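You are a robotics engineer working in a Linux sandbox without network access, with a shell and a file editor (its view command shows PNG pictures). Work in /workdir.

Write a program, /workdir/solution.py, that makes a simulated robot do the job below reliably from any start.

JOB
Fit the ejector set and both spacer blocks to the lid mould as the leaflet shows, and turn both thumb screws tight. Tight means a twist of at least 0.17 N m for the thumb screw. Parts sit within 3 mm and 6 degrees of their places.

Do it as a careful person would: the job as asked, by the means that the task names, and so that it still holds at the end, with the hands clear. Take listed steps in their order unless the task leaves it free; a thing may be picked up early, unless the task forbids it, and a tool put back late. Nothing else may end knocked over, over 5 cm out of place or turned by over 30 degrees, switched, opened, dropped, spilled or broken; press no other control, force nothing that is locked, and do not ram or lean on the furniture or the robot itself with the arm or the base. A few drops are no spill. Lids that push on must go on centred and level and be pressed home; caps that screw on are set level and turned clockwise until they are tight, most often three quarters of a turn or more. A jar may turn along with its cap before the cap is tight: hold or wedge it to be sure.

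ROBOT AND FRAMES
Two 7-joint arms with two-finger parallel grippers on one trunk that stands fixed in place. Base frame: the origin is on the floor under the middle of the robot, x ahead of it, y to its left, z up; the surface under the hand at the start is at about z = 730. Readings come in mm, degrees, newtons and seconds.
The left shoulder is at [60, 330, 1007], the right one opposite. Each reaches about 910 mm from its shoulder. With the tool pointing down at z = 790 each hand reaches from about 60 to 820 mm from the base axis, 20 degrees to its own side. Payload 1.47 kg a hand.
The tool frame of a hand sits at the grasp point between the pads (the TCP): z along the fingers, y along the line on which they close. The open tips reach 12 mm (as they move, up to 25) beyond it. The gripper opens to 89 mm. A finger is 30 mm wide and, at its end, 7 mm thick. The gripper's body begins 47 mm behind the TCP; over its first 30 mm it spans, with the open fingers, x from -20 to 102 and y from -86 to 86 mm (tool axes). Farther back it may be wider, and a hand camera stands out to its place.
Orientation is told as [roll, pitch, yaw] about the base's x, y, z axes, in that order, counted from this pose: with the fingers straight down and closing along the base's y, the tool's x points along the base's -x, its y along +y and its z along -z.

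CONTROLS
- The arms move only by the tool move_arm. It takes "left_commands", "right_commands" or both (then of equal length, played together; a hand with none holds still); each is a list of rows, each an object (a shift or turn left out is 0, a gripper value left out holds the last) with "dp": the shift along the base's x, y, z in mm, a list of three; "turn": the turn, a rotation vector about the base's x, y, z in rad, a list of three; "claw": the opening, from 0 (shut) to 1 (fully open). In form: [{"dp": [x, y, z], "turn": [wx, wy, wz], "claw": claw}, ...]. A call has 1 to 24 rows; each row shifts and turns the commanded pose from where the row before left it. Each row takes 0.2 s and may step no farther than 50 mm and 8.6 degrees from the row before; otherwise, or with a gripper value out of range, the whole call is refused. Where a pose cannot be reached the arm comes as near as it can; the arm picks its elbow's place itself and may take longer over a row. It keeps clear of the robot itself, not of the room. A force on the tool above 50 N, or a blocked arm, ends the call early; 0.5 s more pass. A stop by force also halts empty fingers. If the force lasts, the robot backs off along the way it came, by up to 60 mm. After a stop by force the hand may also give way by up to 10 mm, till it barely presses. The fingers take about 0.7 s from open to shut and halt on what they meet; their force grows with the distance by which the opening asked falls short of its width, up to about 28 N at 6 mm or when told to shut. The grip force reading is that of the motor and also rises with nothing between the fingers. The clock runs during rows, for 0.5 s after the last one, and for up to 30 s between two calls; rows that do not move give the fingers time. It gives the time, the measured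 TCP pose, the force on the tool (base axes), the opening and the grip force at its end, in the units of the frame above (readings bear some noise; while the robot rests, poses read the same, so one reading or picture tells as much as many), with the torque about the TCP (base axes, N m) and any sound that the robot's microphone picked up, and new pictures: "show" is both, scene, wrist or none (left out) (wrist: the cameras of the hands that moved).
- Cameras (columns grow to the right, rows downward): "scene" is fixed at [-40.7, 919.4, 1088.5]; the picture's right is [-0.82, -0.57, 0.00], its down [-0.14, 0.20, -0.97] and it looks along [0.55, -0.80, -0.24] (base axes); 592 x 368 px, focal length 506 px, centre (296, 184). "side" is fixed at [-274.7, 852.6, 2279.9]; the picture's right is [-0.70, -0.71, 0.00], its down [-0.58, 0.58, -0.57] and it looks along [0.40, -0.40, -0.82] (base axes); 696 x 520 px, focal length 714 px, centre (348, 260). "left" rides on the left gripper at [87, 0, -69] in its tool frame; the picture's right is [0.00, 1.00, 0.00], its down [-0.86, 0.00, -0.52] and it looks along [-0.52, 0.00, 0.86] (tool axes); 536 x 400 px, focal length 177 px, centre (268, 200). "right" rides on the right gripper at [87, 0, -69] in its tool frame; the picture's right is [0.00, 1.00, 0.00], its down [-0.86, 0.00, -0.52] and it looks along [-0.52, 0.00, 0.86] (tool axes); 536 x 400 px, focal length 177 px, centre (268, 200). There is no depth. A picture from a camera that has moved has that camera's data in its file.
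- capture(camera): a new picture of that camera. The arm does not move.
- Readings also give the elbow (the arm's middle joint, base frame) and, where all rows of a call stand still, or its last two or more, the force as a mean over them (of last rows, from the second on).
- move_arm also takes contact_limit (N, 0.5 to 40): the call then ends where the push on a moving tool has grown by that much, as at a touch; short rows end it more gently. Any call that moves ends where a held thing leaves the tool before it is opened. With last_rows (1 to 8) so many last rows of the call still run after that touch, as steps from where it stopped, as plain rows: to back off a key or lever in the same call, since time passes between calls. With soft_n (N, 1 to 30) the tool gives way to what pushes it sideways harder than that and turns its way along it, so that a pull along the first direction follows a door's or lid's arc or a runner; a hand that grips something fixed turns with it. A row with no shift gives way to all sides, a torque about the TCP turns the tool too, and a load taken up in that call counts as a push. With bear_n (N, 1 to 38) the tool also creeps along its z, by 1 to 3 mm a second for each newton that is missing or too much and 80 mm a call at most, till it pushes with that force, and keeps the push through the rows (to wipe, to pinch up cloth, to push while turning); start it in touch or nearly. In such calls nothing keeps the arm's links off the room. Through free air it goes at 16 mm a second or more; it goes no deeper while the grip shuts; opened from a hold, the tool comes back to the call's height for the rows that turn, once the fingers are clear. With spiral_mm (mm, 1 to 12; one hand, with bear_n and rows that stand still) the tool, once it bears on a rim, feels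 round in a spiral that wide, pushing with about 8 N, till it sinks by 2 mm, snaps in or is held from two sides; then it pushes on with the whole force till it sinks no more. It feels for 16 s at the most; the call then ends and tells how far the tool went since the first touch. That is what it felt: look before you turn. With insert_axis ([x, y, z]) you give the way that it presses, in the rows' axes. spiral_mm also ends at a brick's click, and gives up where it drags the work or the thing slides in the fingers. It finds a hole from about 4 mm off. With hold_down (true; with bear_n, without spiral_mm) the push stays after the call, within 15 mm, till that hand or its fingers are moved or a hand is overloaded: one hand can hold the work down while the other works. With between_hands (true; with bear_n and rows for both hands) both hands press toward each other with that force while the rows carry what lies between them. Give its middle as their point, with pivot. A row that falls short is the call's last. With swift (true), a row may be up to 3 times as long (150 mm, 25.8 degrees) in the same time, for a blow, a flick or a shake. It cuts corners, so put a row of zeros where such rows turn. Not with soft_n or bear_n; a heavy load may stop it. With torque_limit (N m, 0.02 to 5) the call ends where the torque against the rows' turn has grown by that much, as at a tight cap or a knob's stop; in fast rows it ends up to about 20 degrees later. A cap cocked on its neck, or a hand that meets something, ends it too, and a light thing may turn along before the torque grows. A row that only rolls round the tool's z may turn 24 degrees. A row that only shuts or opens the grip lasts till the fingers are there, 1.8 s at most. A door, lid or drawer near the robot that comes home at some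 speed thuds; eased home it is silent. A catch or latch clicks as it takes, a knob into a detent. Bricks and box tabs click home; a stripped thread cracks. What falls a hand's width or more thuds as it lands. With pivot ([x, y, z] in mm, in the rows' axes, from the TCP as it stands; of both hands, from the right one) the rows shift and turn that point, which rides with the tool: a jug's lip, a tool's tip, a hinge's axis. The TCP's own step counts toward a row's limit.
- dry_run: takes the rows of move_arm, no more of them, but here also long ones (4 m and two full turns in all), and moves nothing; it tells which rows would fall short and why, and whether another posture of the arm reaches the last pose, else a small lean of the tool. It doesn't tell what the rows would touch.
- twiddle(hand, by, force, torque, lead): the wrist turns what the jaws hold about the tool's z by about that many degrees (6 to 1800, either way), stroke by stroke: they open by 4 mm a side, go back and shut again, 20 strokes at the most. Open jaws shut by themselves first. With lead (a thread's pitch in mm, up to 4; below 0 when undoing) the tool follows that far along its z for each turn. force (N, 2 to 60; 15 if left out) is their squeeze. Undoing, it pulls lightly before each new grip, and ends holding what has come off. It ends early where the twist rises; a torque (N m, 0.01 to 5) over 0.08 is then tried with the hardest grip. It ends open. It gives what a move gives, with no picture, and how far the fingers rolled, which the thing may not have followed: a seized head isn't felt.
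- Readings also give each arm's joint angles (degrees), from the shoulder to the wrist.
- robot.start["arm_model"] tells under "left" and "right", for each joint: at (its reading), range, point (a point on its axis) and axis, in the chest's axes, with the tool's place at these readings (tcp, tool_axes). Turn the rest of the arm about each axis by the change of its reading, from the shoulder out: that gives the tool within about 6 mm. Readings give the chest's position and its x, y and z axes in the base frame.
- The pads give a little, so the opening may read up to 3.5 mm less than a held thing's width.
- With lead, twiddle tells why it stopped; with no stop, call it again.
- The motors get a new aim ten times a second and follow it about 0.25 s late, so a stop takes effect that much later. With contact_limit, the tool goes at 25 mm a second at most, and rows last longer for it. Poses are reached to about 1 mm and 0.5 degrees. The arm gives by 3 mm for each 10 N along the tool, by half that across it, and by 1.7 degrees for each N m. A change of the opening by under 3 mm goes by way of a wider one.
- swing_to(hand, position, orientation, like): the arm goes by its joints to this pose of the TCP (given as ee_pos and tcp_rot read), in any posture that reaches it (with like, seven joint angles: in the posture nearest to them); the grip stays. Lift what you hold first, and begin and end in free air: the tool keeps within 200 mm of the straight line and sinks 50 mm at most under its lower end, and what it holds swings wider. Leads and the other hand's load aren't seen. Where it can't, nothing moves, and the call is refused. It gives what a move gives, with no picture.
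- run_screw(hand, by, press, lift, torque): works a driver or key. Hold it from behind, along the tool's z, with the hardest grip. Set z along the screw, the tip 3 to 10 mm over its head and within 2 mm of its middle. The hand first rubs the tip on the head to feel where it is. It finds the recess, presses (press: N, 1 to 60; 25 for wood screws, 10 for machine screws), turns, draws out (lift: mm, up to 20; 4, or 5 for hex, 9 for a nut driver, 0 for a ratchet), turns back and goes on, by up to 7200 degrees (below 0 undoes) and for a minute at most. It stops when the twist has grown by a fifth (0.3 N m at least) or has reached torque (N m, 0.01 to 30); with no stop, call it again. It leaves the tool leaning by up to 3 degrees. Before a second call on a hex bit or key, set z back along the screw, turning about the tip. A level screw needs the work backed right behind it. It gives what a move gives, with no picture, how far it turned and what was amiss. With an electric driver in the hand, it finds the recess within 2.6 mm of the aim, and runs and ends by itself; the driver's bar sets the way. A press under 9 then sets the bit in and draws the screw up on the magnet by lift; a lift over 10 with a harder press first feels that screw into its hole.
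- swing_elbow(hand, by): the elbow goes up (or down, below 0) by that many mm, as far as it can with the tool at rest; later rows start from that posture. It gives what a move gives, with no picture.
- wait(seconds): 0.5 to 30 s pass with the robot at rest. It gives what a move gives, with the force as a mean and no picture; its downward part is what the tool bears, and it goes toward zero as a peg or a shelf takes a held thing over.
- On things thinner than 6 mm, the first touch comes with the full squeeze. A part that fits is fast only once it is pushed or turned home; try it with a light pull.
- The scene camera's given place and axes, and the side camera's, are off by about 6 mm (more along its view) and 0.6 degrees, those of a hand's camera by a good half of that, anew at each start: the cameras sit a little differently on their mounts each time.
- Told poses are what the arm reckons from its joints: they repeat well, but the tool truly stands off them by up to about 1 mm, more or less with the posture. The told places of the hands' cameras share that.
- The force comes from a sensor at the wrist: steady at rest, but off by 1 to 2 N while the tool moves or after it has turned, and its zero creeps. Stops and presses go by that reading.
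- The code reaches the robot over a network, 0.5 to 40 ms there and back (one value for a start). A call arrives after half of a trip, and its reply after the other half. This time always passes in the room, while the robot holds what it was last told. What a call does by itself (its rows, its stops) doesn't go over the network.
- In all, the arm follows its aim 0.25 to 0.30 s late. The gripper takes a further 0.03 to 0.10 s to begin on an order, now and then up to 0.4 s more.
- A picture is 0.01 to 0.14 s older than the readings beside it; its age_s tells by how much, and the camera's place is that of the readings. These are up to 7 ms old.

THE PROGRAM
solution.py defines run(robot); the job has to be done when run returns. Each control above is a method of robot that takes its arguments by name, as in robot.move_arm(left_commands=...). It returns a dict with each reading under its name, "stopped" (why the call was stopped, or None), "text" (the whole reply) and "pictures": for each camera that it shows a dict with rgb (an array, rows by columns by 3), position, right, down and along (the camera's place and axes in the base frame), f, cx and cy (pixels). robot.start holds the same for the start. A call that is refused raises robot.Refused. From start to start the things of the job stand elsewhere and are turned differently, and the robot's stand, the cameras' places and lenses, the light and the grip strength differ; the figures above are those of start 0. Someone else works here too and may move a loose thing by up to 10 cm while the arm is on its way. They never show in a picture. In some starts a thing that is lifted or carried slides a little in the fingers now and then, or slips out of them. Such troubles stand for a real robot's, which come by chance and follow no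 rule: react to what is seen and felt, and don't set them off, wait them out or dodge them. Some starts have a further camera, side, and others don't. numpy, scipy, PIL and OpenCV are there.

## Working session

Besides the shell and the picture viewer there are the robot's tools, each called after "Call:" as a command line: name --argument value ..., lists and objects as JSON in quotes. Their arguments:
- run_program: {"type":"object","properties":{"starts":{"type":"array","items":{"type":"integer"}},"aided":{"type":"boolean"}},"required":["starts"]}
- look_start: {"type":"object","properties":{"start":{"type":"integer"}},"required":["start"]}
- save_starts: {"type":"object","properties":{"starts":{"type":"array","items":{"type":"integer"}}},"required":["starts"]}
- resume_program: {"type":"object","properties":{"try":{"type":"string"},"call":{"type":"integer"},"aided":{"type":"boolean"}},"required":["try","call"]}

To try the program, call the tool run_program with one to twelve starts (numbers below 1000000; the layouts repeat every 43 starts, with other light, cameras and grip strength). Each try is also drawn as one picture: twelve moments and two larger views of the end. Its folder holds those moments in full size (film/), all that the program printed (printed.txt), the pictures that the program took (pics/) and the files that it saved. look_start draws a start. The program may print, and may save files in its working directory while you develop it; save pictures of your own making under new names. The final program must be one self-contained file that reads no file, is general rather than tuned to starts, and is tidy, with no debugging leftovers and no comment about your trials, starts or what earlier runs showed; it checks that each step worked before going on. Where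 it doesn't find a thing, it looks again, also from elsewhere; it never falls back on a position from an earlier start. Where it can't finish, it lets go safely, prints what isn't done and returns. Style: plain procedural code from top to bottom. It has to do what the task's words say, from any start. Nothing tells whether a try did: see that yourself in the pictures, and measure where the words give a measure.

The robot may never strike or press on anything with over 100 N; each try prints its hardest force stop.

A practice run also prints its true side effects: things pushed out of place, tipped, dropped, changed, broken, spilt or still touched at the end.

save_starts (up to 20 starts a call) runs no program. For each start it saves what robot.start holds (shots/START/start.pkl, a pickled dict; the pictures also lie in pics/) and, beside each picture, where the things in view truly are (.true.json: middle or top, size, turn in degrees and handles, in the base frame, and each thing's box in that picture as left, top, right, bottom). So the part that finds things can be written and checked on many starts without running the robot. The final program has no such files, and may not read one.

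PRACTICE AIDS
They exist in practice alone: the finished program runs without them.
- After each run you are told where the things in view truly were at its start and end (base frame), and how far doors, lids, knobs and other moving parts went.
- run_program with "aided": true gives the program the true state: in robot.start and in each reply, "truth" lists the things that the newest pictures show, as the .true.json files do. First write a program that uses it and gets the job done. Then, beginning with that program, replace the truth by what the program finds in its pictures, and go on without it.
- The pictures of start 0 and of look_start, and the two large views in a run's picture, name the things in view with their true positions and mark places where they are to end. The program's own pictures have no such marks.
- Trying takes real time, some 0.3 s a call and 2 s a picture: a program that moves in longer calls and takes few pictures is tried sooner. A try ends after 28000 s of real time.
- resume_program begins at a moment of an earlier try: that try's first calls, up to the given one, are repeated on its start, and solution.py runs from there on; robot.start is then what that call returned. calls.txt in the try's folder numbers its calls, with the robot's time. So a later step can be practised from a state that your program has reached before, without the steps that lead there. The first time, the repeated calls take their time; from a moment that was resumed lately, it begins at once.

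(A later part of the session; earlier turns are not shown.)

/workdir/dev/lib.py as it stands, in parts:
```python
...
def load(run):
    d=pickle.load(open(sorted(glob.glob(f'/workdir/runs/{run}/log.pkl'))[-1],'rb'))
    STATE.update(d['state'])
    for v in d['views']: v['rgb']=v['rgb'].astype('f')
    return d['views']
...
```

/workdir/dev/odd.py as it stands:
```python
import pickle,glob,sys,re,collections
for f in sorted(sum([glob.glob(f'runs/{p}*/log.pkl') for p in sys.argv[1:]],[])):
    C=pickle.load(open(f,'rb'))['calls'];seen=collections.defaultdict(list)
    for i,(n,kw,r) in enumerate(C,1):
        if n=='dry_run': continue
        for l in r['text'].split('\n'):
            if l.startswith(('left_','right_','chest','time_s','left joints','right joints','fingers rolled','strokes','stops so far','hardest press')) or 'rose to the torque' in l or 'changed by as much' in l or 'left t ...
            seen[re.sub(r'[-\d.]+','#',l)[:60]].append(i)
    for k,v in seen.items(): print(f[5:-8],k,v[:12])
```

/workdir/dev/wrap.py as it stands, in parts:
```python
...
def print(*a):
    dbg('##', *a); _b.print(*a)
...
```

Call:
run_program --starts '[1,29,30,37,20,9,26,27]' --aided true

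```text
start 1: the program ran to its end; ended at 1232 s after 489 calls; force stops 0; side effects: none; picture: runs/016_start1/film.png
truly, at the start (base frame, mm): pin plate middle [548.0, 325.0, 756.0], turned -90.0 degrees; back plate middle [548.0, -215.0, 756.0], turned -90.0 degrees; guide pillar middle [343.0, -137.0, 777.0], turned -90.0 degrees; spring sleeve middle [357.0, 52.0, 752.0], turned -80.0 degrees; spacer block middle [437.0, 302.0, 766.0], turned 89.0 degrees; guide pillar middle [343.0, -187.0, 777.0], turned -90.0 degrees; spring sleeve middle [256.0, -262.0, 742.0], turned 106.0 degrees; spacer block middle [438.0, -215.0, 766.0], turned -88.0 degrees; ejector pin middle [343.0, 394.0, 778.0], turned -90.0 degrees; ejector pin middle [343.0, 348.0, 778.0], turned -90.0 degrees; ejector pin middle [343.0, 302.0, 778.0], turned -90.0 degrees; ejector pin middle [343.0, 256.0, 778.0], turned -90.0 degrees; thumb screw middle [343.0, -239.0, 768.0], turned -90.0 degrees; thumb screw middle [343.0, -293.0, 768.0], turned -90.0 degrees; lid mould middle [498.0, 55.0, 774.0], turned -90.0 degrees; mould kit board middle [458.0, 55.0, 748.0], turned -90.0 degrees
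truly, at the end (base frame, mm): pin plate middle [497.0, 54.0, 819.0], turned -89.0 degrees; back plate middle [497.0, 53.0, 829.0], turned -90.0 degrees; guide pillar middle [497.0, 132.0, 807.0], turned -96.0 degrees; spring sleeve middle [498.0, 133.0, 804.0], turned -79.0 degrees; spacer block middle [560.0, 55.0, 818.0], turned 90.0 degrees; guide pillar middle [498.0, -24.0, 807.0], turned -105.0 degrees; spacer block middle [436.0, 55.0, 818.0], turned -90.0 degrees; ejector pin middle [472.0, 103.0, 788.0], turned -90.0 degrees; ejector pin middle [472.0, 7.0, 788.0], turned -90.0 degrees; ejector pin middle [524.0, 102.0, 788.0], turned -90.0 degrees; ejector pin middle [524.0, 6.0, 788.0], turned -92.0 degrees; thumb screw middle [497.0, 92.0, 838.0], turned 63.0 degrees; thumb screw middle [498.0, 16.0, 838.0], turned 61.0 degrees

start 29: the program ran to its end; ended at 1049 s after 489 calls; force stops 0; side effects: none; picture: runs/016_start29/film.png
truly, at the start (base frame, mm): pin plate middle [598.0, 225.0, 756.0], turned -90.0 degrees; back plate middle [598.0, -315.0, 756.0], turned -90.0 degrees; guide pillar middle [393.0, -237.0, 777.0], turned -90.0 degrees; spring sleeve middle [514.0, -196.0, 752.0], turned 166.0 degrees; spacer block middle [478.0, 180.0, 766.0], turned 91.0 degrees; guide pillar middle [393.0, -287.0, 777.0], turned -90.0 degrees; spring sleeve middle [309.0, 103.0, 742.0], turned -76.0 degrees; spacer block middle [460.0, -390.0, 766.0], turned 80.0 degrees; ejector pin middle [393.0, 294.0, 778.0], turned -90.0 degrees; ejector pin middle [393.0, 248.0, 778.0], turned -90.0 degrees; ejector pin middle [393.0, 202.0, 778.0], turned -90.0 degrees; ejector pin middle [393.0, 156.0, 778.0], turned -90.0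 degrees; thumb screw middle [393.0, -339.0, 768.0], turned -90.0 degrees; thumb screw middle [393.0, -393.0, 768.0], turned -90.0 degrees; lid mould middle [548.0, -45.0, 774.0], turned -90.0 degrees; mould kit board middle [508.0, -45.0, 748.0], turned -90.0 degrees
truly, at the end (base frame, mm): pin plate middle [548.0, -45.0, 819.0], turned -90.0 degrees; back plate middle [548.0, -45.0, 829.0], turned -90.0 degrees; guide pillar middle [548.0, 33.0, 807.0], turned -89.0 degrees; spring sleeve middle [549.0, 33.0, 804.0], turned 164.0 degrees; spacer block middle [610.0, -45.0, 818.0], turned 90.0 degrees; guide pillar middle [548.0, -123.0, 807.0], turned -90.0 degrees; spring sleeve middle [548.0, -123.0, 804.0], turned -129.0 degrees; spacer block middle [486.0, -45.0, 818.0], turned 90.0 degrees; ejector pin middle [522.0, 3.0, 788.0], turned -76.0 degrees; ejector pin middle [521.0, -93.0, 788.0], turned -93.0 degrees; ejector pin middle [574.0, 3.0, 788.0], turned -75.0 degrees; ejector pin middle [573.0, -93.0, 788.0], turned -91.0 degrees; thumb screw middle [548.0, -7.0, 838.0], turned 61.0 degrees; thumb screw middle [547.0, -83.0, 838.0], turned 58.0 degrees; reject base with a missing corner middle [220.0, 660.0, 861.0], turned 98.0 degrees; ribbed case lid middle [70.0, 690.0, 864.0], turned -7.0 degrees

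start 30: the program ran to its end; ended at 1098 s after 492 calls; force stops 0; side effects: none; picture: runs/016_start30/film.png
truly, at the start (base frame, mm): pin plate middle [598.0, 375.0, 756.0], turned -90.0 degrees; back plate middle [598.0, -165.0, 756.0], turned -90.0 degrees; guide pillar middle [393.0, -87.0, 777.0], turned -90.0 degrees; spring sleeve middle [310.0, -122.0, 742.0], turned -94.0 degrees; spacer block middle [490.0, 526.0, 766.0], turned 174.0 degrees; guide pillar middle [393.0, -137.0, 777.0], turned -90.0 degrees; spring sleeve middle [362.0, 251.0, 752.0], turned -71.0 degrees; spacer block middle [498.0, -203.0, 766.0], turned -107.0 degrees; ejector pin middle [393.0, 444.0, 778.0], turned -90.0 degrees; ejector pin middle [393.0, 398.0, 778.0], turned -90.0 degrees; ejector pin middle [393.0, 352.0, 778.0], turned -90.0 degrees; ejector pin middle [393.0, 306.0, 778.0], turned -90.0 degrees; thumb screw middle [393.0, -189.0, 768.0], turned -90.0 degrees; thumb screw middle [393.0, -243.0, 768.0], turned -90.0 degrees; lid mould middle [548.0, 105.0, 774.0], turned -90.0 degrees; mould kit board middle [508.0, 105.0, 748.0], turned -90.0 degrees
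truly, at the end (base frame, mm): pin plate middle [548.0, 105.0, 819.0], turned -91.0 degrees; back plate middle [548.0, 105.0, 829.0], turned -91.0 degrees; guide pillar middle [549.0, 183.0, 807.0], turned -91.0 degrees; spring sleeve middle [548.0, 27.0, 804.0], turned -112.0 degrees; spacer block middle [486.0, 105.0, 818.0], turned 90.0 degrees; guide pillar middle [547.0, 27.0, 807.0], turned -92.0 degrees; spring sleeve middle [548.0, 183.0, 804.0], turned -66.0 degrees; spacer block middle [610.0, 105.0, 818.0], turned -90.0 degrees; ejector pin middle [523.0, 153.0, 788.0], turned -91.0 degrees; ejector pin middle [522.0, 57.0, 788.0], turned -92.0 degrees; ejector pin middle [575.0, 153.0, 788.0], turned -135.0 degrees; ejector pin middle [574.0, 57.0, 788.0], turned -84.0 degrees; thumb screw middle [549.0, 143.0, 838.0], turned 63.0 degrees; thumb screw middle [548.0, 67.0, 838.0], turned 60.0 degrees; reject base with a missing corner middle [220.0, 810.0, 861.0], turned 98.0 degrees; ribbed case lid middle [70.0, 840.0, 864.0], turned -7.0 degrees

start 37: the program ran to its end; ended at 1058 s after 491 calls; force stops 0; side effects: none; picture: runs/016_start37/film.png
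truly, at the start (base frame, mm): pin plate middle [548.0, 275.0, 756.0], turned -90.0 degrees; back plate middle [548.0, -265.0, 756.0], turned -90.0 degrees; guide pillar middle [343.0, -187.0, 777.0], turned -90.0 degrees; spring sleeve middle [342.0, 171.0, 752.0], turned -33.0 degrees; spacer block middle [447.0, 229.0, 766.0], turned -80.0 degrees; guide pillar middle [343.0, -237.0, 777.0], turned -90.0 degrees; spring sleeve middle [370.0, 104.0, 752.0], turned -75.0 degrees; spacer block middle [395.0, -477.0, 741.0], turned 7.0 degrees; ejector pin middle [343.0, 344.0, 778.0], turned -90.0 degrees; ejector pin middle [343.0, 298.0, 778.0], turned -90.0 degrees; ejector pin middle [343.0, 252.0, 778.0], turned -90.0 degrees; ejector pin middle [343.0, 206.0, 778.0], turned -90.0 degrees; thumb screw middle [343.0, -289.0, 768.0], turned -90.0 degrees; thumb screw middle [343.0, -343.0, 768.0], turned -90.0 degrees; lid mould middle [498.0, 5.0, 774.0], turned -90.0 degrees; mould kit board middle [458.0, 5.0, 748.0], turned -90.0 degrees
truly, at the end (base frame, mm): pin plate middle [498.0, 6.0, 819.0], turned -91.0 degrees; back plate middle [498.0, 6.0, 829.0], turned -91.0 degrees; guide pillar middle [498.0, 83.0, 807.0], turned -88.0 degrees; spring sleeve middle [498.0, -73.0, 804.0], turned -30.0 degrees; spacer block middle [560.0, 5.0, 818.0], turned -90.0 degrees; guide pillar middle [498.0, -73.0, 807.0], turned -89.0 degrees; spring sleeve middle [498.0, 83.0, 804.0], turned -81.0 degrees; spacer block middle [437.0, 5.0, 818.0], turned 90.0 degrees; ejector pin middle [473.0, 54.0, 788.0], turned -76.0 degrees; ejector pin middle [472.0, -42.0, 788.0], turned -106.0 degrees; ejector pin middle [525.0, 53.0, 788.0], turned -75.0 degrees;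 ejector pin middle [524.0, -43.0, 788.0], turned -91.0 degrees; thumb screw middle [499.0, 44.0, 838.0], turned 64.0 degrees; thumb screw middle [498.0, -32.0, 838.0], turned 62.0 degrees; reject base with a missing corner middle [170.0, 710.0, 861.0], turned 98.0 degrees

start 20: the program ran to its end; ended at 1113 s after 522 calls; force stops 0; side effects: none; picture: runs/016_start20/film.png
truly, at the start (base frame, mm): pin plate middle [698.0, 225.0, 756.0], turned -90.0 degrees; back plate middle [698.0, -315.0, 756.0], turned -90.0 degrees; guide pillar middle [493.0, -237.0, 777.0], turned -90.0 degrees; spring sleeve middle [447.0, -260.0, 752.0], turned -150.0 degrees; spacer block middle [506.0, 363.0, 766.0], turned -159.0 degrees; guide pillar middle [493.0, -287.0, 777.0], turned -90.0 degrees; spring sleeve middle [567.0, 158.0, 752.0], turned 137.0 degrees; spacer block middle [480.0, -60.0, 766.0], turned -94.0 degrees; ejector pin middle [493.0, 294.0, 778.0], turned -90.0 degrees; ejector pin middle [493.0, 248.0, 778.0], turned -90.0 degrees; ejector pin middle [493.0, 202.0, 778.0], turned -90.0 degrees; ejector pin middle [493.0, 156.0, 778.0], turned -90.0 degrees; thumb screw middle [493.0, -339.0, 768.0], turned -90.0 degrees; thumb screw middle [493.0, -393.0, 768.0], turned -90.0 degrees; lid mould middle [648.0, -45.0, 774.0], turned -90.0 degrees; mould kit board middle [608.0, -45.0, 748.0], turned -90.0 degrees
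truly, at the end (base frame, mm): pin plate middle [648.0, -44.0, 819.0], turned -91.0 degrees; back plate middle [648.0, -44.0, 829.0], turned -91.0 degrees; guide pillar middle [649.0, 33.0, 807.0], turned -93.0 degrees; spring sleeve middle [648.0, -123.0, 804.0], turned -152.0 degrees; spacer block middle [586.0, -45.0, 818.0], turned 90.0 degrees; guide pillar middle [647.0, -123.0, 807.0], turned -88.0 degrees; spring sleeve middle [648.0, 33.0, 804.0], turned 143.0 degrees; spacer block middle [710.0, -45.0, 818.0], turned -90.0 degrees; ejector pin middle [623.0, 4.0, 788.0], turned -93.0 degrees; ejector pin middle [621.0, -92.0, 788.0], turned -92.0 degrees; ejector pin middle [675.0, 4.0, 788.0], turned -88.0 degrees; ejector pin middle [673.0, -92.0, 788.0], turned -88.0 degrees; thumb screw middle [649.0, -6.0, 838.0], turned 64.0 degrees; thumb screw middle [647.0, -82.0, 838.0], turned 58.0 degrees; reject base with a missing corner middle [320.0, 660.0, 861.0], turned 98.0 degrees; ribbed case lid middle [170.0, 690.0, 864.0], turned -7.0 degrees
the left arm did not get there: the pose is out of reach; trying again

start 9: the program ran to its end; ended at 1262 s after 608 calls; force stops 0; side effects: none; picture: runs/016_start9/film.png
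truly, at the start (base frame, mm): pin plate middle [598.0, 325.0, 756.0], turned -90.0 degrees; back plate middle [598.0, -215.0, 756.0], turned -90.0 degrees; guide pillar middle [393.0, -137.0, 777.0], turned -90.0 degrees; spring sleeve middle [347.0, 102.0, 752.0], turned 45.0 degrees; spacer block middle [410.0, 212.0, 766.0], turned 4.0 degrees; guide pillar middle [393.0, -187.0, 777.0], turned -90.0 degrees; spring sleeve middle [341.0, -157.0, 752.0], turned 115.0 degrees; spacer block middle [467.0, -288.0, 766.0], turned 105.0 degrees; ejector pin middle [393.0, 394.0, 778.0], turned -90.0 degrees; ejector pin middle [393.0, 348.0, 778.0], turned -90.0 degrees; ejector pin middle [393.0, 302.0, 778.0], turned -90.0 degrees; ejector pin middle [393.0, 256.0, 778.0], turned -90.0 degrees; thumb screw middle [393.0, -239.0, 768.0], turned -90.0 degrees; thumb screw middle [393.0, -293.0, 768.0], turned -90.0 degrees; lid mould middle [548.0, 55.0, 774.0], turned -90.0 degrees; mould kit board middle [508.0, 55.0, 748.0], turned -90.0 degrees
truly, at the end (base frame, mm): pin plate middle [548.0, 54.0, 819.0], turned -89.0 degrees; back plate middle [547.0, 54.0, 829.0], turned -89.0 degrees; guide pillar middle [547.0, 133.0, 807.0], turned -98.0 degrees; spring sleeve middle [548.0, 133.0, 804.0], turned 36.0 degrees; spacer block middle [610.0, 56.0, 818.0], turned -90.0 degrees; guide pillar middle [548.0, -23.0, 807.0], turned -89.0 degrees; spring sleeve middle [548.0, -23.0, 804.0], turned 119.0 degrees; spacer block middle [487.0, 55.0, 818.0], turned 90.0 degrees; ejector pin middle [521.0, 102.0, 788.0], turned 110.0 degrees; ejector pin middle [522.0, 6.0, 788.0], turned -88.0 degrees; ejector pin middle [573.0, 103.0, 788.0], turned -88.0 degrees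; ejector pin middle [574.0, 6.0, 788.0], turned -74.0 degrees; thumb screw middle [547.0, 92.0, 838.0], turned 62.0 degrees; thumb screw middle [548.0, 16.0, 838.0], turned 62.0 degrees; reject base with a missing corner middle [220.0, 760.0, 861.0], turned 98.0 degrees
the spring sleeve left the fingers; trying again
the ejector pin does not go on; trying again
the thumb screw left the fingers; trying again

start 26: the program ran to its end; ended at 1017 s after 471 calls; force stops 0; side effects: none; picture: runs/016_start26/film.png
truly, at the start (base frame, mm): pin plate middle [548.0, 275.0, 756.0], turned -90.0 degrees; back plate middle [548.0, -265.0, 756.0], turned -90.0 degrees; guide pillar middle [343.0, -187.0, 777.0], turned -90.0 degrees; spring sleeve middle [316.0, -46.0, 752.0], turned 141.0 degrees; spacer block middle [441.0, 412.0, 766.0], turned 172.0 degrees; guide pillar middle [343.0, -237.0, 777.0], turned -90.0 degrees; spring sleeve middle [388.0, 169.0, 752.0], turned -61.0 degrees; spacer block middle [370.0, -431.0, 766.0], turned -29.0 degrees; ejector pin middle [343.0, 344.0, 778.0], turned -90.0 degrees; ejector pin middle [343.0, 298.0, 778.0], turned -90.0 degrees; ejector pin middle [343.0, 252.0, 778.0], turned -90.0 degrees; ejector pin middle [343.0, 206.0, 778.0], turned -90.0 degrees; thumb screw middle [343.0, -289.0, 768.0], turned -90.0 degrees; thumb screw middle [343.0, -343.0, 768.0], turned -90.0 degrees; lid mould middle [498.0, 5.0, 774.0], turned -90.0 degrees; mould kit board middle [458.0, 5.0, 748.0], turned -90.0 degrees
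truly, at the end (base frame, mm): pin plate middle [498.0, 4.0, 819.0], turned -91.0 degrees; back plate middle [498.0, 4.0, 829.0], turned -91.0 degrees; guide pillar middle [499.0, 82.0, 807.0], turned -92.0 degrees; spring sleeve middle [498.0, -73.0, 804.0], turned 149.0 degrees; spacer block middle [560.0, 5.0, 818.0], turned 90.0 degrees; guide pillar middle [498.0, -74.0, 807.0], turned -90.0 degrees; spring sleeve middle [499.0, 83.0, 804.0], turned -65.0 degrees; spacer block middle [436.0, 5.0, 818.0], turned 90.0 degrees; ejector pin middle [473.0, 53.0, 788.0], turned -76.0 degrees; ejector pin middle [471.0, -43.0, 788.0], turned -77.0 degrees; ejector pin middle [525.0, 53.0, 788.0], turned -59.0 degrees; ejector pin middle [524.0, -43.0, 788.0], turned -93.0 degrees; thumb screw middle [499.0, 42.0, 838.0], turned 64.0 degrees; thumb screw middle [497.0, -34.0, 838.0], turned 61.0 degrees

start 27: the program ran to its end; ended at 1030 s after 478 calls; force stops 0; side effects: none; picture: runs/016_start27/film.png
truly, at the start (base frame, mm): pin plate middle [548.0, 325.0, 756.0], turned -90.0 degrees; back plate middle [548.0, -215.0, 756.0], turned -90.0 degrees; guide pillar middle [343.0, -137.0, 777.0], turned -90.0 degrees; spring sleeve middle [268.0, -170.0, 740.0], turned 82.0 degrees; spacer block middle [438.0, 325.0, 766.0], turned -92.0 degrees; guide pillar middle [343.0, -187.0, 777.0], turned -90.0 degrees; spring sleeve middle [290.0, 135.0, 752.0], turned -116.0 degrees; spacer block middle [402.0, -258.0, 766.0], turned 86.0 degrees; ejector pin middle [343.0, 394.0, 778.0], turned -90.0 degrees; ejector pin middle [343.0, 348.0, 778.0], turned -90.0 degrees; ejector pin middle [343.0, 302.0, 778.0], turned -90.0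 degrees; ejector pin middle [343.0, 256.0, 778.0], turned -90.0 degrees; thumb screw middle [343.0, -239.0, 768.0], turned -90.0 degrees; thumb screw middle [343.0, -293.0, 768.0], turned -90.0 degrees; lid mould middle [498.0, 55.0, 774.0], turned -90.0 degrees; mould kit board middle [458.0, 55.0, 748.0], turned -90.0 degrees
truly, at the end (base frame, mm): pin plate middle [498.0, 55.0, 819.0], turned -91.0 degrees; back plate middle [498.0, 55.0, 829.0], turned -91.0 degrees; guide pillar middle [499.0, 133.0, 807.0], turned -85.0 degrees; spring sleeve middle [498.0, -23.0, 804.0], turned 86.0 degrees; spacer block middle [560.0, 55.0, 818.0], turned -90.0 degrees; guide pillar middle [497.0, -23.0, 807.0], turned -87.0 degrees; spring sleeve middle [498.0, 133.0, 804.0], turned -117.0 degrees; spacer block middle [436.0, 55.0, 818.0], turned 90.0 degrees; ejector pin middle [473.0, 104.0, 788.0], turned -84.0 degrees; ejector pin middle [472.0, 8.0, 788.0], turned -90.0 degrees; ejector pin middle [525.0, 103.0, 788.0], turned -76.0 degrees; ejector pin middle [523.0, 7.0, 788.0], turned -93.0 degrees; thumb screw middle [499.0, 93.0, 838.0], turned 62.0 degrees; thumb screw middle [498.0, 17.0, 838.0], turned 60.0 degrees; reject base with a missing corner middle [170.0, 760.0, 861.0], turned 98.0 degrees
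```

```bash
cd /workdir; python3 dev/odd.py 016; grep -n "lift_elbow" runs/016*/log.txt | cut -c1-260; python3 - <<'E'
import pickle,numpy as np,glob
for f in sorted(glob.glob('runs/016*/log.pkl')):
  C=pickle.load(open(f,'rb'))['calls']
  for i,(n,kw,r) in enumerate(C):
    if n=='swing_elbow':
        h=kw['hand']
        for rr in (C[i-1][2],r,C[i+1][2]): print(f[5:-8],i,rr['time_s'],np.round(rr[h+'_joint angles']).astype(int),np.round(rr[h+'_elbow']),rr[h+'_ee_pos'])
E
grep -n "REFUSED" runs/016*/log.txt | cut -c1-200; grep -n "^##" -B8 runs/016_start20/log.txt | cut -c1-230; grep -n "does not go on" -B32 runs/016_start9/log.txt | cut -c1-200
```

```text
016_start1 left hand out of reach, approached as far as the arm can: ro [198]
016_start20 left hand out of reach, approached as far as the arm can: ro [22, 214, 215]
016_start29 right hand out of reach, approached as far as the arm can: r [186]
016_start30 right hand out of reach, approached as far as the arm can: r [193]
016_start37 right hand out of reach, approached as far as the arm can: r [457, 468]
016_start9 left hand out of reach, approached as far as the arm can: ro [374, 417]
runs/016_start1/log.txt:292:198 568s carry/follow/lift_elbow l [479.7, -22.9, 882.8] [-1.2, 75.3, 178.7] F [-0.3, 0.1, 1.4] M [-0.01, 0.19, -0.02] w 23.2 28.0 left hand out of reach, approached as far as the arm can: row 1
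runs/016_start29/log.txt:271:186 383s travel/follow/lift_elbow r [296.5, 101.2, 883.1] [-0.6, 59.9, -166.6] F [0.0, -0.2, 0.0] M [0.01, 0.0, 0.01] w 48.8 0.1 right hand out of reach, approached as far as the arm can: row 1
runs/016_start30/log.txt:282:193 416s carry/follow/lift_elbow r [529.1, 27.4, 880.0] [0.8, 75.1, -179.3] F [-0.9, -0.4, -0.5] M [0.0, -0.09, 0.04] w 23.1 24.2 right hand out of reach, approached as far as the arm can: row 1
runs/016_start37/log.txt:679:457 997s carry/follow/lift_elbow r [446.9, -384.9, 890.4] [0.5, -59.5, 179.3] F [-0.5, 1.0, -5.7] M [-0.09, -0.07, 0.13] w 48.0 22.4 right hand out of reach, approached as far as the arm can: row 1
runs/016_start37/log.txt:693:468 1016s travel/follow/lift_elbow r [427.6, -363.5, 1012.7] [0.1, -59.9, -90.3] F [1.1, 0.5, -0.9] M [-0.14, 0.09, -0.14] w 45.4 0.1 right hand out of reach, approached as far as the arm can: row 1
runs/016_start9/log.txt:549:374 651s carry/follow/lift_elbow l [469.8, 348.3, 809.3] [0.2, 59.6, 119.9] F [-0.4, -0.3, 0.1] M [0.03, 0.01, 0.08] w 9.5 27.8 left hand out of reach, approached as far as the arm can: row 1
runs/016_start9/log.txt:607:417 742s carry/follow/lift_elbow l [504.1, 92.2, 913.9] [-6.8, 89.7, -156.5] F [-0.3, 0.0, -0.3] M [-0.01, -0.07, -0.01] w 9.5 27.6 left hand out of reach, approached as far as the arm can: row 1
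016_start1 197 567.2 [  55   17    3  133 -112   62  151] [ 136.  215. 1271.] [480.0, -22.8, 883.1]
016_start1 197 568.1 [  55   17    3  133 -112   62  151] [ 136.  215. 1271.] [479.7, -22.9, 882.8]
016_start1 197 569.0 [  58   19    0  133 -112   63  153] [ 137.  207. 1267.] [478.4, -22.9, 873.4]
016_start29 185 382.5 [ 45   8  34 139 -93  55 138] [  97. -251. 1292.] [296.3, 100.7, 882.8]
016_start29 185 383.4 [ 45   8  34 139 -93  55 139] [  97. -251. 1292.] [296.5, 101.2, 883.1]
016_start29 185 384.5 [  47   19   33  137 -102   62  147] [ 133. -209. 1269.] [297.3, 100.7, 822.1]
016_start30 192 414.6 [  19   27   36  128 -122   70  145] [ 210. -246. 1250.] [528.8, 27.8, 879.6]
016_start30 192 415.7 [  31   24   22  127 -119   65  147] [ 188. -229. 1256.] [529.1, 27.4, 880.0]
016_start30 192 416.5 [  31   24   22  127 -120   66  148] [ 191. -227. 1253.] [528.7, 26.3, 873.8]
016_start37 456 996.2 [ 25  50 -43  80  12 119 -24] [ 300. -259. 1168.] [447.1, -385.2, 890.6]
016_start37 456 997.4 [  6  42 -15  81   1 118 -11] [ 293. -319. 1192.] [446.9, -384.9, 890.4]
016_start37 456 999.4 [  6  45 -15  82   1 114 -11] [ 303. -319. 1179.] [447.5, -384.3, 857.8]
016_start37 467 1015.3 [ 22  -7   4 130 -51  92 -48] [  76. -319. 1304.] [427.6, -363.4, 1012.8]
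016_start37 467 1016.1 [ 22  -6   4 130 -50  92 -48] [  76. -319. 1304.] [427.6, -363.5, 1012.7]
016_start37 467 1017.1 [ 22  -6   4 130 -50  92 -48] [  76. -319. 1304.] [427.6, -363.5, 1012.7]
016_start9 373 650.5 [  -5   16  -24  142   82   68 -154] [ 185.  362. 1275.] [469.6, 348.3, 809.2]
016_start9 373 651.3 [  -5   16  -24  142   82   67 -154] [ 185.  362. 1275.] [469.8, 348.3, 809.3]
016_start9 373 652.1 [  -5   18  -24  142   82   68 -155] [ 192.  363. 1272.] [469.7, 349.6, 802.2]
016_start9 416 740.0 [129  84 -79 135 -20  27 116] [ -83.   70. 1025.] [503.8, 92.5, 913.0]
016_start9 416 741.9 [ 87  28 -32 128 -85  76 152] [  98.  154. 1244.] [504.1, 92.2, 913.9]
016_start9 416 742.7 [ 86  30 -31 128 -84  76 154] [  99.  148. 1239.] [503.0, 92.9, 903.9]
311-210 396s fit_once/take_hold/go l [697.6, 225.6, 783.5] [-0.1, 0.2, 90.2] F [-0.2, 0.0, 0.2] M [0.0, -0.04, 0.01] w 68.0 0.0
312-211 398s fit_once/take_hold/go l [697.6, 224.4, 768.3] [0.1, -0.3, 90.2] F [0.3, -0.4, -0.4] M [0.05, 0.04, -0.01] w 68.0 0.0
313-212 399s fit_once/take_hold/set_opening l [697.6, 224.3, 768.4] [0.1, -0.3, 89.7] F [0.1, -0.2, -0.1] M [0.06, -0.06, 0.02] w 43.9 27.6
314-entry [[0.03, 0.22], [0.08, 0.38]]
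315-carry 18 17337 22428 [65.0, 108.0]
316-213 401s carry/follow/go l [697.4, 224.4, 791.1] [0.1, -0.3, 89.7] F [-0.1, -0.2, -3.5] M [0.03, -0.01, -0.01] w 43.9 27.6
317-214 404s carry/follow/go l [710.9, 77.8, 848.3] [0.0, -0.3, 89.7] F [0.2, -0.4, -3.6] M [0.04, 0.04, -0.01] w 43.9 27.9 left hand out of reach, approached as far as the arm can: row 11 (row 
318-215 405s carry/follow/go l [704.8, 67.7, 851.4] [0.0, -0.3, 89.8] F [0.3, -0.1, -3.7] M [0.03, 0.04, 0.0] w 43.9 28.1 left hand out of reach, approached as far as the arm can: row 1 (row 1
319:## the left arm did not get there: the pose is out of reach; trying again
512-347 dry_run every row is in reach
513-348 dry_run every row is in reach
514-349 616s travel/follow/go l [390.8, 393.9, 879.9] [0.2, 0.0, -164.8] F [-0.3, 0.3, -0.2] M [-0.01, -0.03, 0.0] w 33.8 0.0
515-350 617s travel/follow/go l [392.1, 393.6, 853.2] [0.0, -0.1, -164.9] F [-0.1, 0.7, 0.2] M [-0.1, 0.0, 0.0] w 33.8 0.2
516-351 618s fit_once/take_hold/look l [392.4, 393.7, 853.7] [0.1, 0.1, -164.9] F [0.2, 0.2, 0.0] M [-0.04, 0.03, 0.0] w 33.8 0.1
517-   view 69 hover ejector pin ([393.0, 394.0, 778.0], -90.0, 0)
518-confirm ejector pin 0.79 [0.26, 0.16, -0.03] turn 0.48
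519-352 619s fit_once/take_hold/go l [393.0, 393.6, 843.6] [-0.4, -0.4, -164.9] F [-0.6, 0.0, 0.0] M [0.0, -0.08, 0.0] w 33.8 0.1
520-353 621s fit_once/take_hold/go l [392.1, 395.1, 821.7] [0.1, -0.9, -164.9] F [0.2, -0.5, 0.3] M [0.07, 0.04, 0.0] w 33.8 0.0
521-354 622s fit_once/take_hold/shift l [392.7, 393.9, 821.9] [0.1, -0.8, -164.9] F [0.1, -0.2, 0.0] M [0.03, 0.02, 0.0] w 33.8 0.1
522-355 623s fit_once/take_hold/set_opening l [392.7, 394.0, 821.8] [0.1, -0.8, -164.4] F [0.5, -0.5, 0.0] M [0.05, 0.09, -0.01] w 9.1 27.8
523-entry [[0.97, 0.32]]
524-carry 22 10579 13143 [4.0, 172.0]
525-356 625s carry/follow/go l [392.5, 393.9, 862.3] [0.1, -0.8, -164.4] F [0.6, -0.3, -0.3] M [0.04, 0.09, 0.0] w 9.1 27.9
526-357 630s carry/follow/go l [540.6, 180.1, 892.1] [0.1, -0.4, -164.9] F [0.5, -0.2, -0.2] M [0.02, 0.06, -0.01] w 9.5 21.2
527-358 632s carry/follow/go l [523.0, 103.4, 921.5] [0.3, -0.5, -164.6] F [0.6, -0.2, -0.1] M [0.03, 0.08, -0.01] w 9.5 28.4
528-359 632s carry/follow/go l [523.1, 103.4, 916.3] [-0.3, -0.5, -165.1] F [0.5, -0.4, -0.4] M [0.07, 0.07, 0.0] w 9.5 27.7
529-360 633s fit_once/check_hold/look l [522.9, 103.6, 916.2] [-0.3, -0.5, -165.1] F [0.4, -0.3, -0.3] M [0.03, 0.04, 0.0] w 9.5 27.7
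530-   view 70 held ejector pin ([521.0, 103.0, 863.0], -90.0, 0)
531-hold 0.25 0.65 7.0 [0.79] [0.16, 0.12, -7.02] 0.15
532-361 634s engage/line_up/go l [522.8, 103.4, 910.9] [0.3, -0.5, -164.5] F [-0.2, 0.2, -0.3] M [-0.04, -0.04, 0.0] w 9.5 28.2
533-362 635s line_up/nudge/shift l [522.7, 103.3, 909.5] [0.3, -0.5, -164.6] F [0.2, 0.0, 0.4] M [0.0, 0.02, 0.0] w 9.5 27.8
534-363 636s line_up/nudge/shift l [523.5, 104.9, 909.6] [0.3, -0.5, -164.6] F [0.2, 0.1, 0.1] M [-0.02, 0.02, 0.0] w 9.5 27.6
535-364 637s line_up/nudge/shift l [522.4, 103.1, 909.7] [0.3, -0.5, -164.6] F [0.0, -0.2, -0.9] M [0.03, 0.0, 0.0] w 9.5 28.1
536-365 638s fit_once/engage/shift l [522.8, 103.2, 908.8] [0.3, -0.4, -164.6] F [0.1, 0.0, 1.1] M [0.04, 0.01, 0.0] w 9.5 27.9 stopped in row 4 (left hand): the force on the tool changed by as much
537-engage [0.0, 0.0, 0.0] [0.21, 0.66, 0.0] depth -1.95 True
538-366 639s fit_once/engage/shift l [522.4, 103.3, 912.6] [0.3, -0.5, -164.6] F [0.0, 0.2, 0.2] M [-0.04, 0.01, 0.01] w 9.5 27.4
539-367 640s engage/line_up/go l [523.5, 104.7, 911.7] [0.3, 0.0, -164.6] F [-0.4, -0.4, -0.5] M [0.06, -0.05, 0.0] w 9.5 28.0
540-368 640s line_up/nudge/shift l [522.3, 104.1, 909.3] [0.2, 0.0, -164.6] F [0.3, 0.0, -0.2] M [0.0, 0.06, 0.0] w 9.5 28.1
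541-369 642s fit_once/engage/shift l [522.5, 104.2, 908.9] [0.2, 0.0, -164.6] F [-0.1, -0.1, 1.0] M [0.05, -0.01, 0.0] w 9.5 27.9 stopped in row 3 (left hand): the force on the tool changed by as much
542-engage [-0.29, -0.39, 0.0] [-0.38, -0.54, 0.0] depth -2.05 True
543-370 642s fit_once/engage/shift l [522.5, 104.2, 912.9] [0.2, 0.0, -164.6] F [-0.4, 0.2, 0.2] M [-0.03, -0.06, 0.0] w 9.5 28.4
544:## the ejector pin does not go on; trying again
```

```bash
cd /workdir; awk '/===== spring sleeve \(0, -78/,/===== pin plate/' runs/016_start1/log.txt | cut -c1-200
```

```text
===== spring sleeve (0, -78)
plan spring sleeve 17.36 ('left', 25, 49, 12, [-18.0, 0.0, 20.6], [(196, [16.0, -58.0, 0.0]), (195, [-8.0, 29.0, 0.0])])
177 386s take_turn/rise/shift l [497.8, 132.8, 970.8] [-0.1, -1.5, 165.1] F [0.3, 0.1, -0.5] M [-0.01, 0.05, 0.01] w 79.9 0.1
178 388s plan_move/take_turn/go l [470.1, 249.6, 1010.2] [0.3, -0.1, -179.8] F [0.3, -0.1, -0.5] M [0.02, 0.02, 0.0] w 79.9 0.1
179 390s plan_move/take_turn/swing l [469.6, 249.6, 1009.8] [-0.2, 0.1, 179.8] F [0.3, -0.2, -0.1] M [0.03, 0.04, 0.02] w 79.9 0.1
180 dry_run left hand would fall short: row 2, 3 (row 2: the arm would meet the other arm; short by 147.0 mm and 15.0 degrees; no clear posture reaches the last pose from here)
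plan spring sleeve 17.39 ('left', 25, 49, 12, [18.1, 0.0, 21.9], [(16, [8.0, -29.0, 0.0]), (75, [-58.0, 16.0, 0.0])])
181 dry_run left hand would fall short: row 5, 6 (row 5: the arm would meet the other arm; short by 44.0 mm and 12.0 degrees; no clear posture reaches the last pose from here; it does with the tool tu
plan spring sleeve 18.0 ('left', 25, 49, 12, [18.0, 0.0, 20.6], [(16, [16.0, -58.0, 0.0]), (75, [-29.0, 8.0, 0.0])])
182 dry_run left hand would fall short: row 4, 5, 6 (row 4: the arm would meet the other arm; short by 31.0 mm and 9.0 degrees; no clear posture reaches the last pose from here)
plan spring sleeve 18.2 ('left', 25, 49, 20, [-19.7, 0.0, 15.7], [(196, [12.0, -43.0, 0.0]), (210, [-23.0, 39.0, 0.0])])
183 dry_run left hand would fall short: row 2, 3 (row 2: the arm would meet the other arm; short by 100.0 mm and 8.0 degrees; no clear posture reaches the last pose from here; it does with the tool tu
plan spring sleeve 18.68 ('left', 25, 49, 20, [19.7, 0.0, 15.7], [(16, [12.0, -43.0, 0.0]), (75, [-43.0, 12.0, 0.0])])
184 dry_run left hand would fall short: row 5, 6 (row 5: the arm would meet the other arm; short by 101.0 mm and 29.0 degrees; no clear posture reaches the last pose from here; it does with the tool t
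plan spring sleeve 18.75 ('left', 25, 49, 12, [18.7, 0.0, 16.5], [(16, [4.0, -15.0, 0.0]), (180, [0.0, -75.0, 0.0])])
185 dry_run every row is in reach
186 dry_run every row is in reach
187 544s travel/follow/go l [335.0, -64.9, 901.5] [-8.1, -4.4, 79.3] F [0.0, 0.0, -0.3] M [0.01, -0.01, 0.02] w 49.1 0.0
188 547s travel/follow/go l [250.2, -263.4, 883.7] [-0.1, -15.0, 15.9] F [0.5, 0.0, -1.1] M [0.04, 0.03, 0.02] w 49.1 0.1
189 548s travel/follow/go l [250.3, -263.7, 823.3] [0.1, -14.9, 15.3] F [0.2, -0.5, -1.4] M [0.09, -0.02, 0.03] w 49.1 0.0
190 549s fit_once/take_hold/look l [250.2, -263.8, 823.4] [0.1, -14.9, 15.3] F [0.3, -0.2, -1.4] M [0.06, -0.02, 0.03] w 49.1 0.1
   view 47 hover spring sleeve ([256.0, -262.0, 742.0], 106.0, 90)
confirm spring sleeve 0.73 [-0.36, -0.36, -0.04] turn 1.56
191 552s fit_once/take_hold/go l [249.3, -263.6, 785.9] [0.1, -15.4, 14.4] F [0.0, 0.0, 0.0] M [0.0, 0.0, 0.0] w 49.1 0.1
192 554s fit_once/take_hold/go l [249.4, -263.8, 760.7] [0.2, -14.9, 13.9] F [0.2, -0.1, 0.0] M [0.02, 0.03, 0.02] w 49.1 0.1
193 555s fit_once/take_hold/set_opening l [250.3, -263.7, 760.8] [-0.3, -14.8, 14.1] F [-0.0, -0.2, 0.3] M [0.03, 0.02, 0.01] w 23.2 28.0
entry [[0.32, -0.07]]
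carry 34 24856 29316 [-125.0, -46.0]
194 558s carry/follow/go l [249.2, -263.9, 787.2] [0.1, -14.9, 13.9] F [0.3, 0.3, 0.3] M [-0.04, 0.06, 0.0] w 23.2 27.9
195 562s carry/follow/go l [366.0, -7.5, 790.5] [-44.2, 1.7, 93.9] F [-0.1, -0.3, 1.0] M [0.03, 0.08, 0.04] w 23.2 27.5
196 566s carry/follow/go l [471.9, -21.7, 881.4] [-16.3, 72.9, 163.0] F [-0.6, -0.1, 1.4] M [0.0, 0.19, 0.02] w 23.2 28.3
197 567s carry/follow/go l [480.0, -22.8, 883.1] [-0.9, 75.3, 179.0] F [-0.6, 0.1, 1.3] M [-0.01, 0.17, -0.01] w 23.2 27.7
198 568s carry/follow/lift_elbow l [479.7, -22.9, 882.8] [-1.2, 75.3, 178.7] F [-0.3, 0.1, 1.4] M [-0.01, 0.19, -0.02] w 23.2 28.0 left hand out of reach, approached as far as the arm can: row 1
199 569s carry/follow/go l [478.4, -22.9, 873.4] [0.9, 75.3, -178.9] F [-0.3, 0.3, 1.5] M [-0.02, 0.22, -0.05] w 23.2 27.7
200 570s fit_once/check_hold/look l [478.5, -22.7, 873.4] [0.8, 75.3, -178.9] F [-0.2, 0.1, 1.4] M [0.0, 0.2, 0.02] w 23.2 27.8
   view 48 held spring sleeve ([498.0, -23.0, 867.0], -23.0, 0)
hold 0.81 0.81 0.0 [0.81] [0.08, 0.03, -0.26] 1.01
201 572s engage/line_up/go l [480.6, -23.6, 862.6] [-0.5, 74.3, 179.4] F [-0.2, 0.1, -0.2] M [0.0, -0.02, -0.01] w 23.2 28.0
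202 572s line_up/nudge/shift l [479.0, -23.7, 860.0] [-0.5, 74.3, 179.4] F [0.2, -0.2, 0.0] M [0.0, 0.02, 0.02] w 23.2 28.0
203 573s line_up/nudge/shift l [479.1, -23.6, 860.1] [-0.5, 74.3, 179.4] F [0.1, 0.1, -0.2] M [0.0, -0.01, -0.01] w 23.2 27.6
204 574s line_up/nudge/shift l [478.8, -22.3, 861.1] [-0.5, 74.3, 179.3] F [-0.1, -0.2, -0.1] M [0.02, -0.01, 0.03] w 23.2 27.7
205 576s fit_once/engage/shift l [479.2, -23.1, 851.0] [-0.5, 74.3, 179.4] F [0.1, 0.0, 0.0] M [0.0, 0.02, 0.0] w 23.2 28.4
engage [0.0, 0.0, 0.0] [0.06, -0.1, -0.0] depth 6.86 False
206 579s push_home/nudge/shift l [479.5, -22.6, 820.3] [-0.5, 74.3, 179.4] F [0.0, -0.3, 0.1] M [0.01, 0.03, 0.03] w 23.2 27.6
push -1.56 [-0.56, -0.53, -0.0] False
207 580s fit_once/let_go/set_opening l [479.6, -22.5, 820.3] [-0.5, 74.3, 179.3] F [-0.2, -0.2, 0.1] M [0.01, 0.02, 0.01] w 34.4 0.0
208 582s take_turn/rise/shift l [479.3, -22.7, 967.8] [-0.5, 74.2, 179.3] F [0.0, 0.1, -0.2] M [-0.03, -0.04, -0.04] w 34.4 0.0
209 585s press_home/take_turn/go l [470.1, 250.0, 1009.4] [0.0, -0.2, 180.0] F [0.0, -0.4, -0.2] M [0.04, -0.01, -0.01] w 34.4 0.1
210 586s press_home/take_turn/swing l [469.2, 249.6, 1009.8] [0.1, 0.0, 180.0] F [0.7, 0.0, -0.1] M [0.0, 0.1, -0.01] w 34.4 0.0
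211 589s travel/follow/go l [499.0, -23.2, 892.5] [-0.3, -0.1, 165.0] F [-0.1, -0.3, -0.1] M [0.06, -0.03, -0.01] w 17.3 0.1
212 590s travel/follow/go l [497.5, -22.2, 875.6] [0.3, 0.0, 164.9] F [0.3, -0.3, 0.2] M [0.04, 0.04, 0.0] w 17.3 0.1
213 591s fit_once/press_home/go l [497.6, -23.7, 871.5] [-0.2, -0.1, 164.9] F [-0.3, 0.0, -0.1] M [0.0, -0.04, -0.01] w 17.3 0.0
214 594s fit_once/press_home/go l [498.3, -23.8, 839.1] [0.2, 0.2, 165.5] F [-1.4, 0.8, 6.2] M [0.14, 0.02, 0.03] w 17.3 0.2
press spring sleeve 0.55
215 595s check_place/rise/shift l [497.3, -23.0, 890.2] [0.3, 0.1, 165.4] F [0.0, -0.2, -0.4] M [0.04, 0.0, 0.0] w 17.3 0.1
216 597s fit_once/check_place/set_opening l [497.7, -22.8, 889.5] [0.3, 0.1, 165.4] F [0.2, -0.2, -0.0] M [0.05, 0.02, 0.0] w 80.5 0.1
217 598s fit_once/check_place/look l [497.7, -22.8, 889.5] [0.3, 0.1, 165.4] F [0.2, -0.2, -0.1] M [0.03, 0.0, 0.0] w 80.5 0.1
   view 49 after spring sleeve ([499.0, -23.0, 804.0], -22.0, 0)
confirm spring sleeve 0.64 [1.46, 0.12, -0.01] turn 0.02
confirm guide pillar 0.61 [0.01, 0.3, -0.01] turn 0.45
===== pin plate (0, 0)
```

```bash
cd /workdir; python3 - <<'E'
import pickle,numpy as np,glob
C=pickle.load(open('runs/016_start20/log.pkl','rb'))['calls']
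for i in (22,214,215):
    r=C[i-1][2];print(np.round(r['left_joint angles']),r['left_ee_pos'],[l for l in r['text'].split('\n') if 'reach' in l])
E
grep -n "^engage\|^hold\|^##\|view.*held" runs/014_start20/log.txt | sed -n 15,50p | cut -c1-150
```

```text
[ 37.  68. -13.  27.  12.  86. 122.] [652.1, -68.2, 873.3] ['left hand out of reach, approached as far as the arm can: row 1 (row 1: the arm is stretched; short by 11.0 mm and 0.0 degrees)']
[175. -81. -91.  47. -83.  96. -48.] [710.9, 77.8, 848.3] ['left hand out of reach, approached as far as the arm can: row 11 (row 11: joint 1 at its end (1 is at the shoulder); short by 15.0 mm and 0.0 degrees)']
[176. -80. -91.  48. -82.  96. -46.] [704.8, 67.7, 851.4] ['left hand out of reach, approached as far as the arm can: row 1 (row 1: joint 1 at its end (1 is at the shoulder); short by 10.0 mm and 0.0 degrees)']
498:engage [0.0, 0.0, 0.0] [-0.34, 0.67, -0.0] depth 6.79 False
528:   view 93 held pin plate ([648.0, -45.0, 862.0], -90.0, 0)
529:hold 0.71 0.71 0.0 [0.72] [-0.03, 0.15, 0.02] 0.25
535:engage [0.0, 0.0, 0.0] [0.36, -0.36, 0.06] depth 6.34 False
568:   view 96 held ejector pin ([674.0, -93.0, 872.0], -90.0, 1)
569:hold 0.66 0.66 0.0 [0.78] [-0.33, 0.5, 0.0] 0.42
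573:engage [0.0, 0.0, 0.0] [-0.21, 0.06, 0.0] depth 6.97 False
609:   view 99 held ejector pin ([666.0, 6.0, 863.0], -90.0, 14)
610:hold 0.14 0.67 10.0 [0.64] [-0.13, 0.4, -9.97] 0.24
616:engage [0.0, 0.0, 0.0] [-0.23, 0.41, -0.0] depth -2.61 True
621:engage [0.24, -0.4, 0.0] [0.29, -0.43, 0.0] depth -2.71 True
626:engage [-1.11, -0.25, -0.0] [-1.52, -0.39, -0.0] depth -2.61 True
633:engage [1.39, 0.48, -0.0] [1.58, 0.53, -0.0] depth -2.11 True
638:engage [0.11, 1.36, -0.0] [-0.81, 1.24, 0.0] depth -1.81 True
645:engage [-0.06, -1.16, -0.0] [-0.65, -1.76, -0.0] depth -1.71 True
651:engage [0.11, 1.36, -0.0] [-0.32, 1.7, -0.0] depth -1.41 True
658:engage [0.8, -0.87, 0.0] [0.18, -1.53, -0.0] depth -1.41 True
665:engage [0.46, 0.34, 0.0] [-0.17, -0.07, 0.0] depth -1.21 True
672:engage [0.69, 1.02, -0.0] [0.69, 0.62, -0.0] depth -1.11 True
677:engage [1.5, -0.52, -0.0] [1.31, -0.56, -0.0] depth -0.61 True
684:engage [-2.48, 0.59, -0.0] [-2.61, 0.91, 0.0] depth -0.31 True
689:engage [0.28, 2.35, -0.0] [-0.02, 2.33, -0.0] depth -0.51 True
696:engage [-1.16, -0.03, -0.0] [-0.78, -0.3, -0.0] depth -0.11 True
703:engage [2.06, -0.33, 0.0] [1.59, -0.29, 0.0] depth 0.29 True
708:engage [-0.74, -3.12, -0.0] [-0.96, -3.66, -0.0] depth 0.69 True
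713:engage [1.27, 1.6, 0.0] [1.19, 1.26, -0.0] depth 1.29 True
715:engage [1.27, 1.6, 0.0] [0.26, 1.45, -0.0] depth 1.69 False
720:engage [1.04, -2.02, -0.0] [0.91, -2.11, -0.0] depth 1.79 True
722:engage [1.04, -2.02, -0.0] [-0.43, -2.03, -0.0] depth 2.39 False
729:engage [1.04, -2.02, -0.0] [0.95, -1.48, -0.0] depth 3.19 True
731:engage [1.04, -2.02, -0.0] [-0.19, -1.49, -0.0] depth 3.79 False
736:engage [-2.48, 0.59, -0.0] [-2.88, 1.07, -0.0] depth 3.99 False
738:engage [-2.48, 0.59, -0.0] [-4.09, 1.17, -0.0] depth 4.99 False
772:   view 102 held ejector pin ([624.0, -93.0, 872.0], -91.0, 1)
773:hold 0.8 0.8 0.0 [0.71] [0.21, 0.31, 0.0] 0.28
779:engage [0.0, 0.0, 0.0] [0.07, 0.53, 0.0] depth 6.3 False
```

```bash
cd /workdir; python3 - <<'E'
import pickle,numpy as np,glob
C=pickle.load(open('runs/016_start20/log.pkl','rb'))['calls']
last=None
for i,(n,kw,r) in enumerate(C[:215],1):
    if n=='dry_run': continue
    q=np.round(r['left_joint angles'])
    if i>150 and (last is None or np.abs(q-last).max()>8): print(i,n,q,r['left_ee_pos'],r['left_tcp_rot']);last=q
# stats of J3 at grips
for f in sorted(glob.glob('runs/01[46]*/log.pkl')):
    C=pickle.load(open(f,'rb'))['calls']
    Q=np.array([r[h+'_joint angles'] for n,kw,r in C if n!='dry_run' for h in ('left','right')]);E=np.array([r[h+'_elbow'][2] for n,kw,r in C if n!='dry_run' for h in ('left','right')])
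    print(f[5:-8],np.abs(Q).max(0).round(),E.min(),sum(n=='swing_to' for n,_,_ in C))
E
```

```text
151 move_arm [ 43. -56. -43. 141. -35.  86.  18.] [339.9, 420.4, 999.7] [-0.2, -0.1, -180.0]
159 move_arm [ 147.  -32. -120.  108.  -32.   60.   25.] [566.3, 158.3, 878.2] [0.0, -0.3, 164.5]
162 move_arm [ 152.  -40. -128.  111.  -41.   50.   30.] [566.4, 159.1, 789.6] [0.1, 0.0, 164.2]
166 move_arm [ 175.  -56. -124.   68.  -44.   78.   32.] [647.4, 32.9, 886.4] [0.1, 0.0, 165.2]
180 move_arm [ 56. -66. -47. 140. -42.  95.  27.] [340.5, 419.4, 1000.5] [0.0, 0.1, 179.7]
207 move_arm [ 149.  -67. -102.   72.  -65.   86.  -52.] [695.7, 226.8, 875.0] [-0.1, -0.2, 90.2]
211 move_arm [ 149.  -75. -108.   75.  -71.   77.  -50.] [697.6, 224.4, 768.3] [0.1, -0.3, 90.2]
214 move_arm [175. -81. -91.  47. -83.  96. -48.] [710.9, 77.8, 848.3] [0.0, -0.3, 89.7]
014_start16 [175.  91. 109. 166.  90. 110. 162.] 1003.2 3
014_start20 [168.  67. 157. 148.  60. 104. 139.] 1072.0 15
014_start28 [164.  56. 115. 157.  60.  86. 161.] 1153.0 3
014_start30 [139.  59. 128. 163. 126.  89. 175.] 1116.0 5
014_start37 [171.  55. 122. 166.  44.  86. 140.] 1192.8 3
014_start7 [176.  77. 115. 156. 149. 105. 174.] 1107.9 3
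016_start1 [150.  73. 132. 179. 114. 102. 173.] 1124.1 5
016_start20 [176.  86. 130. 148.  86. 105. 161.] 1023.1 3
016_start26 [166.  48. 126. 167.  44.  81. 154.] 1211.1 3
016_start27 [149.  60. 116. 172.  64.  91. 160.] 1158.1 3
016_start29 [130.  51. 155. 158. 109.  94. 175.] 1159.0 4
016_start30 [126.  58. 123. 163. 124.  88. 174.] 1118.0 4
016_start37 [170.  55. 123. 170.  56. 134. 162.] 1168.1 3
016_start9 [129.  84. 148. 160.  88.  93. 160.] 1025.1 5
```

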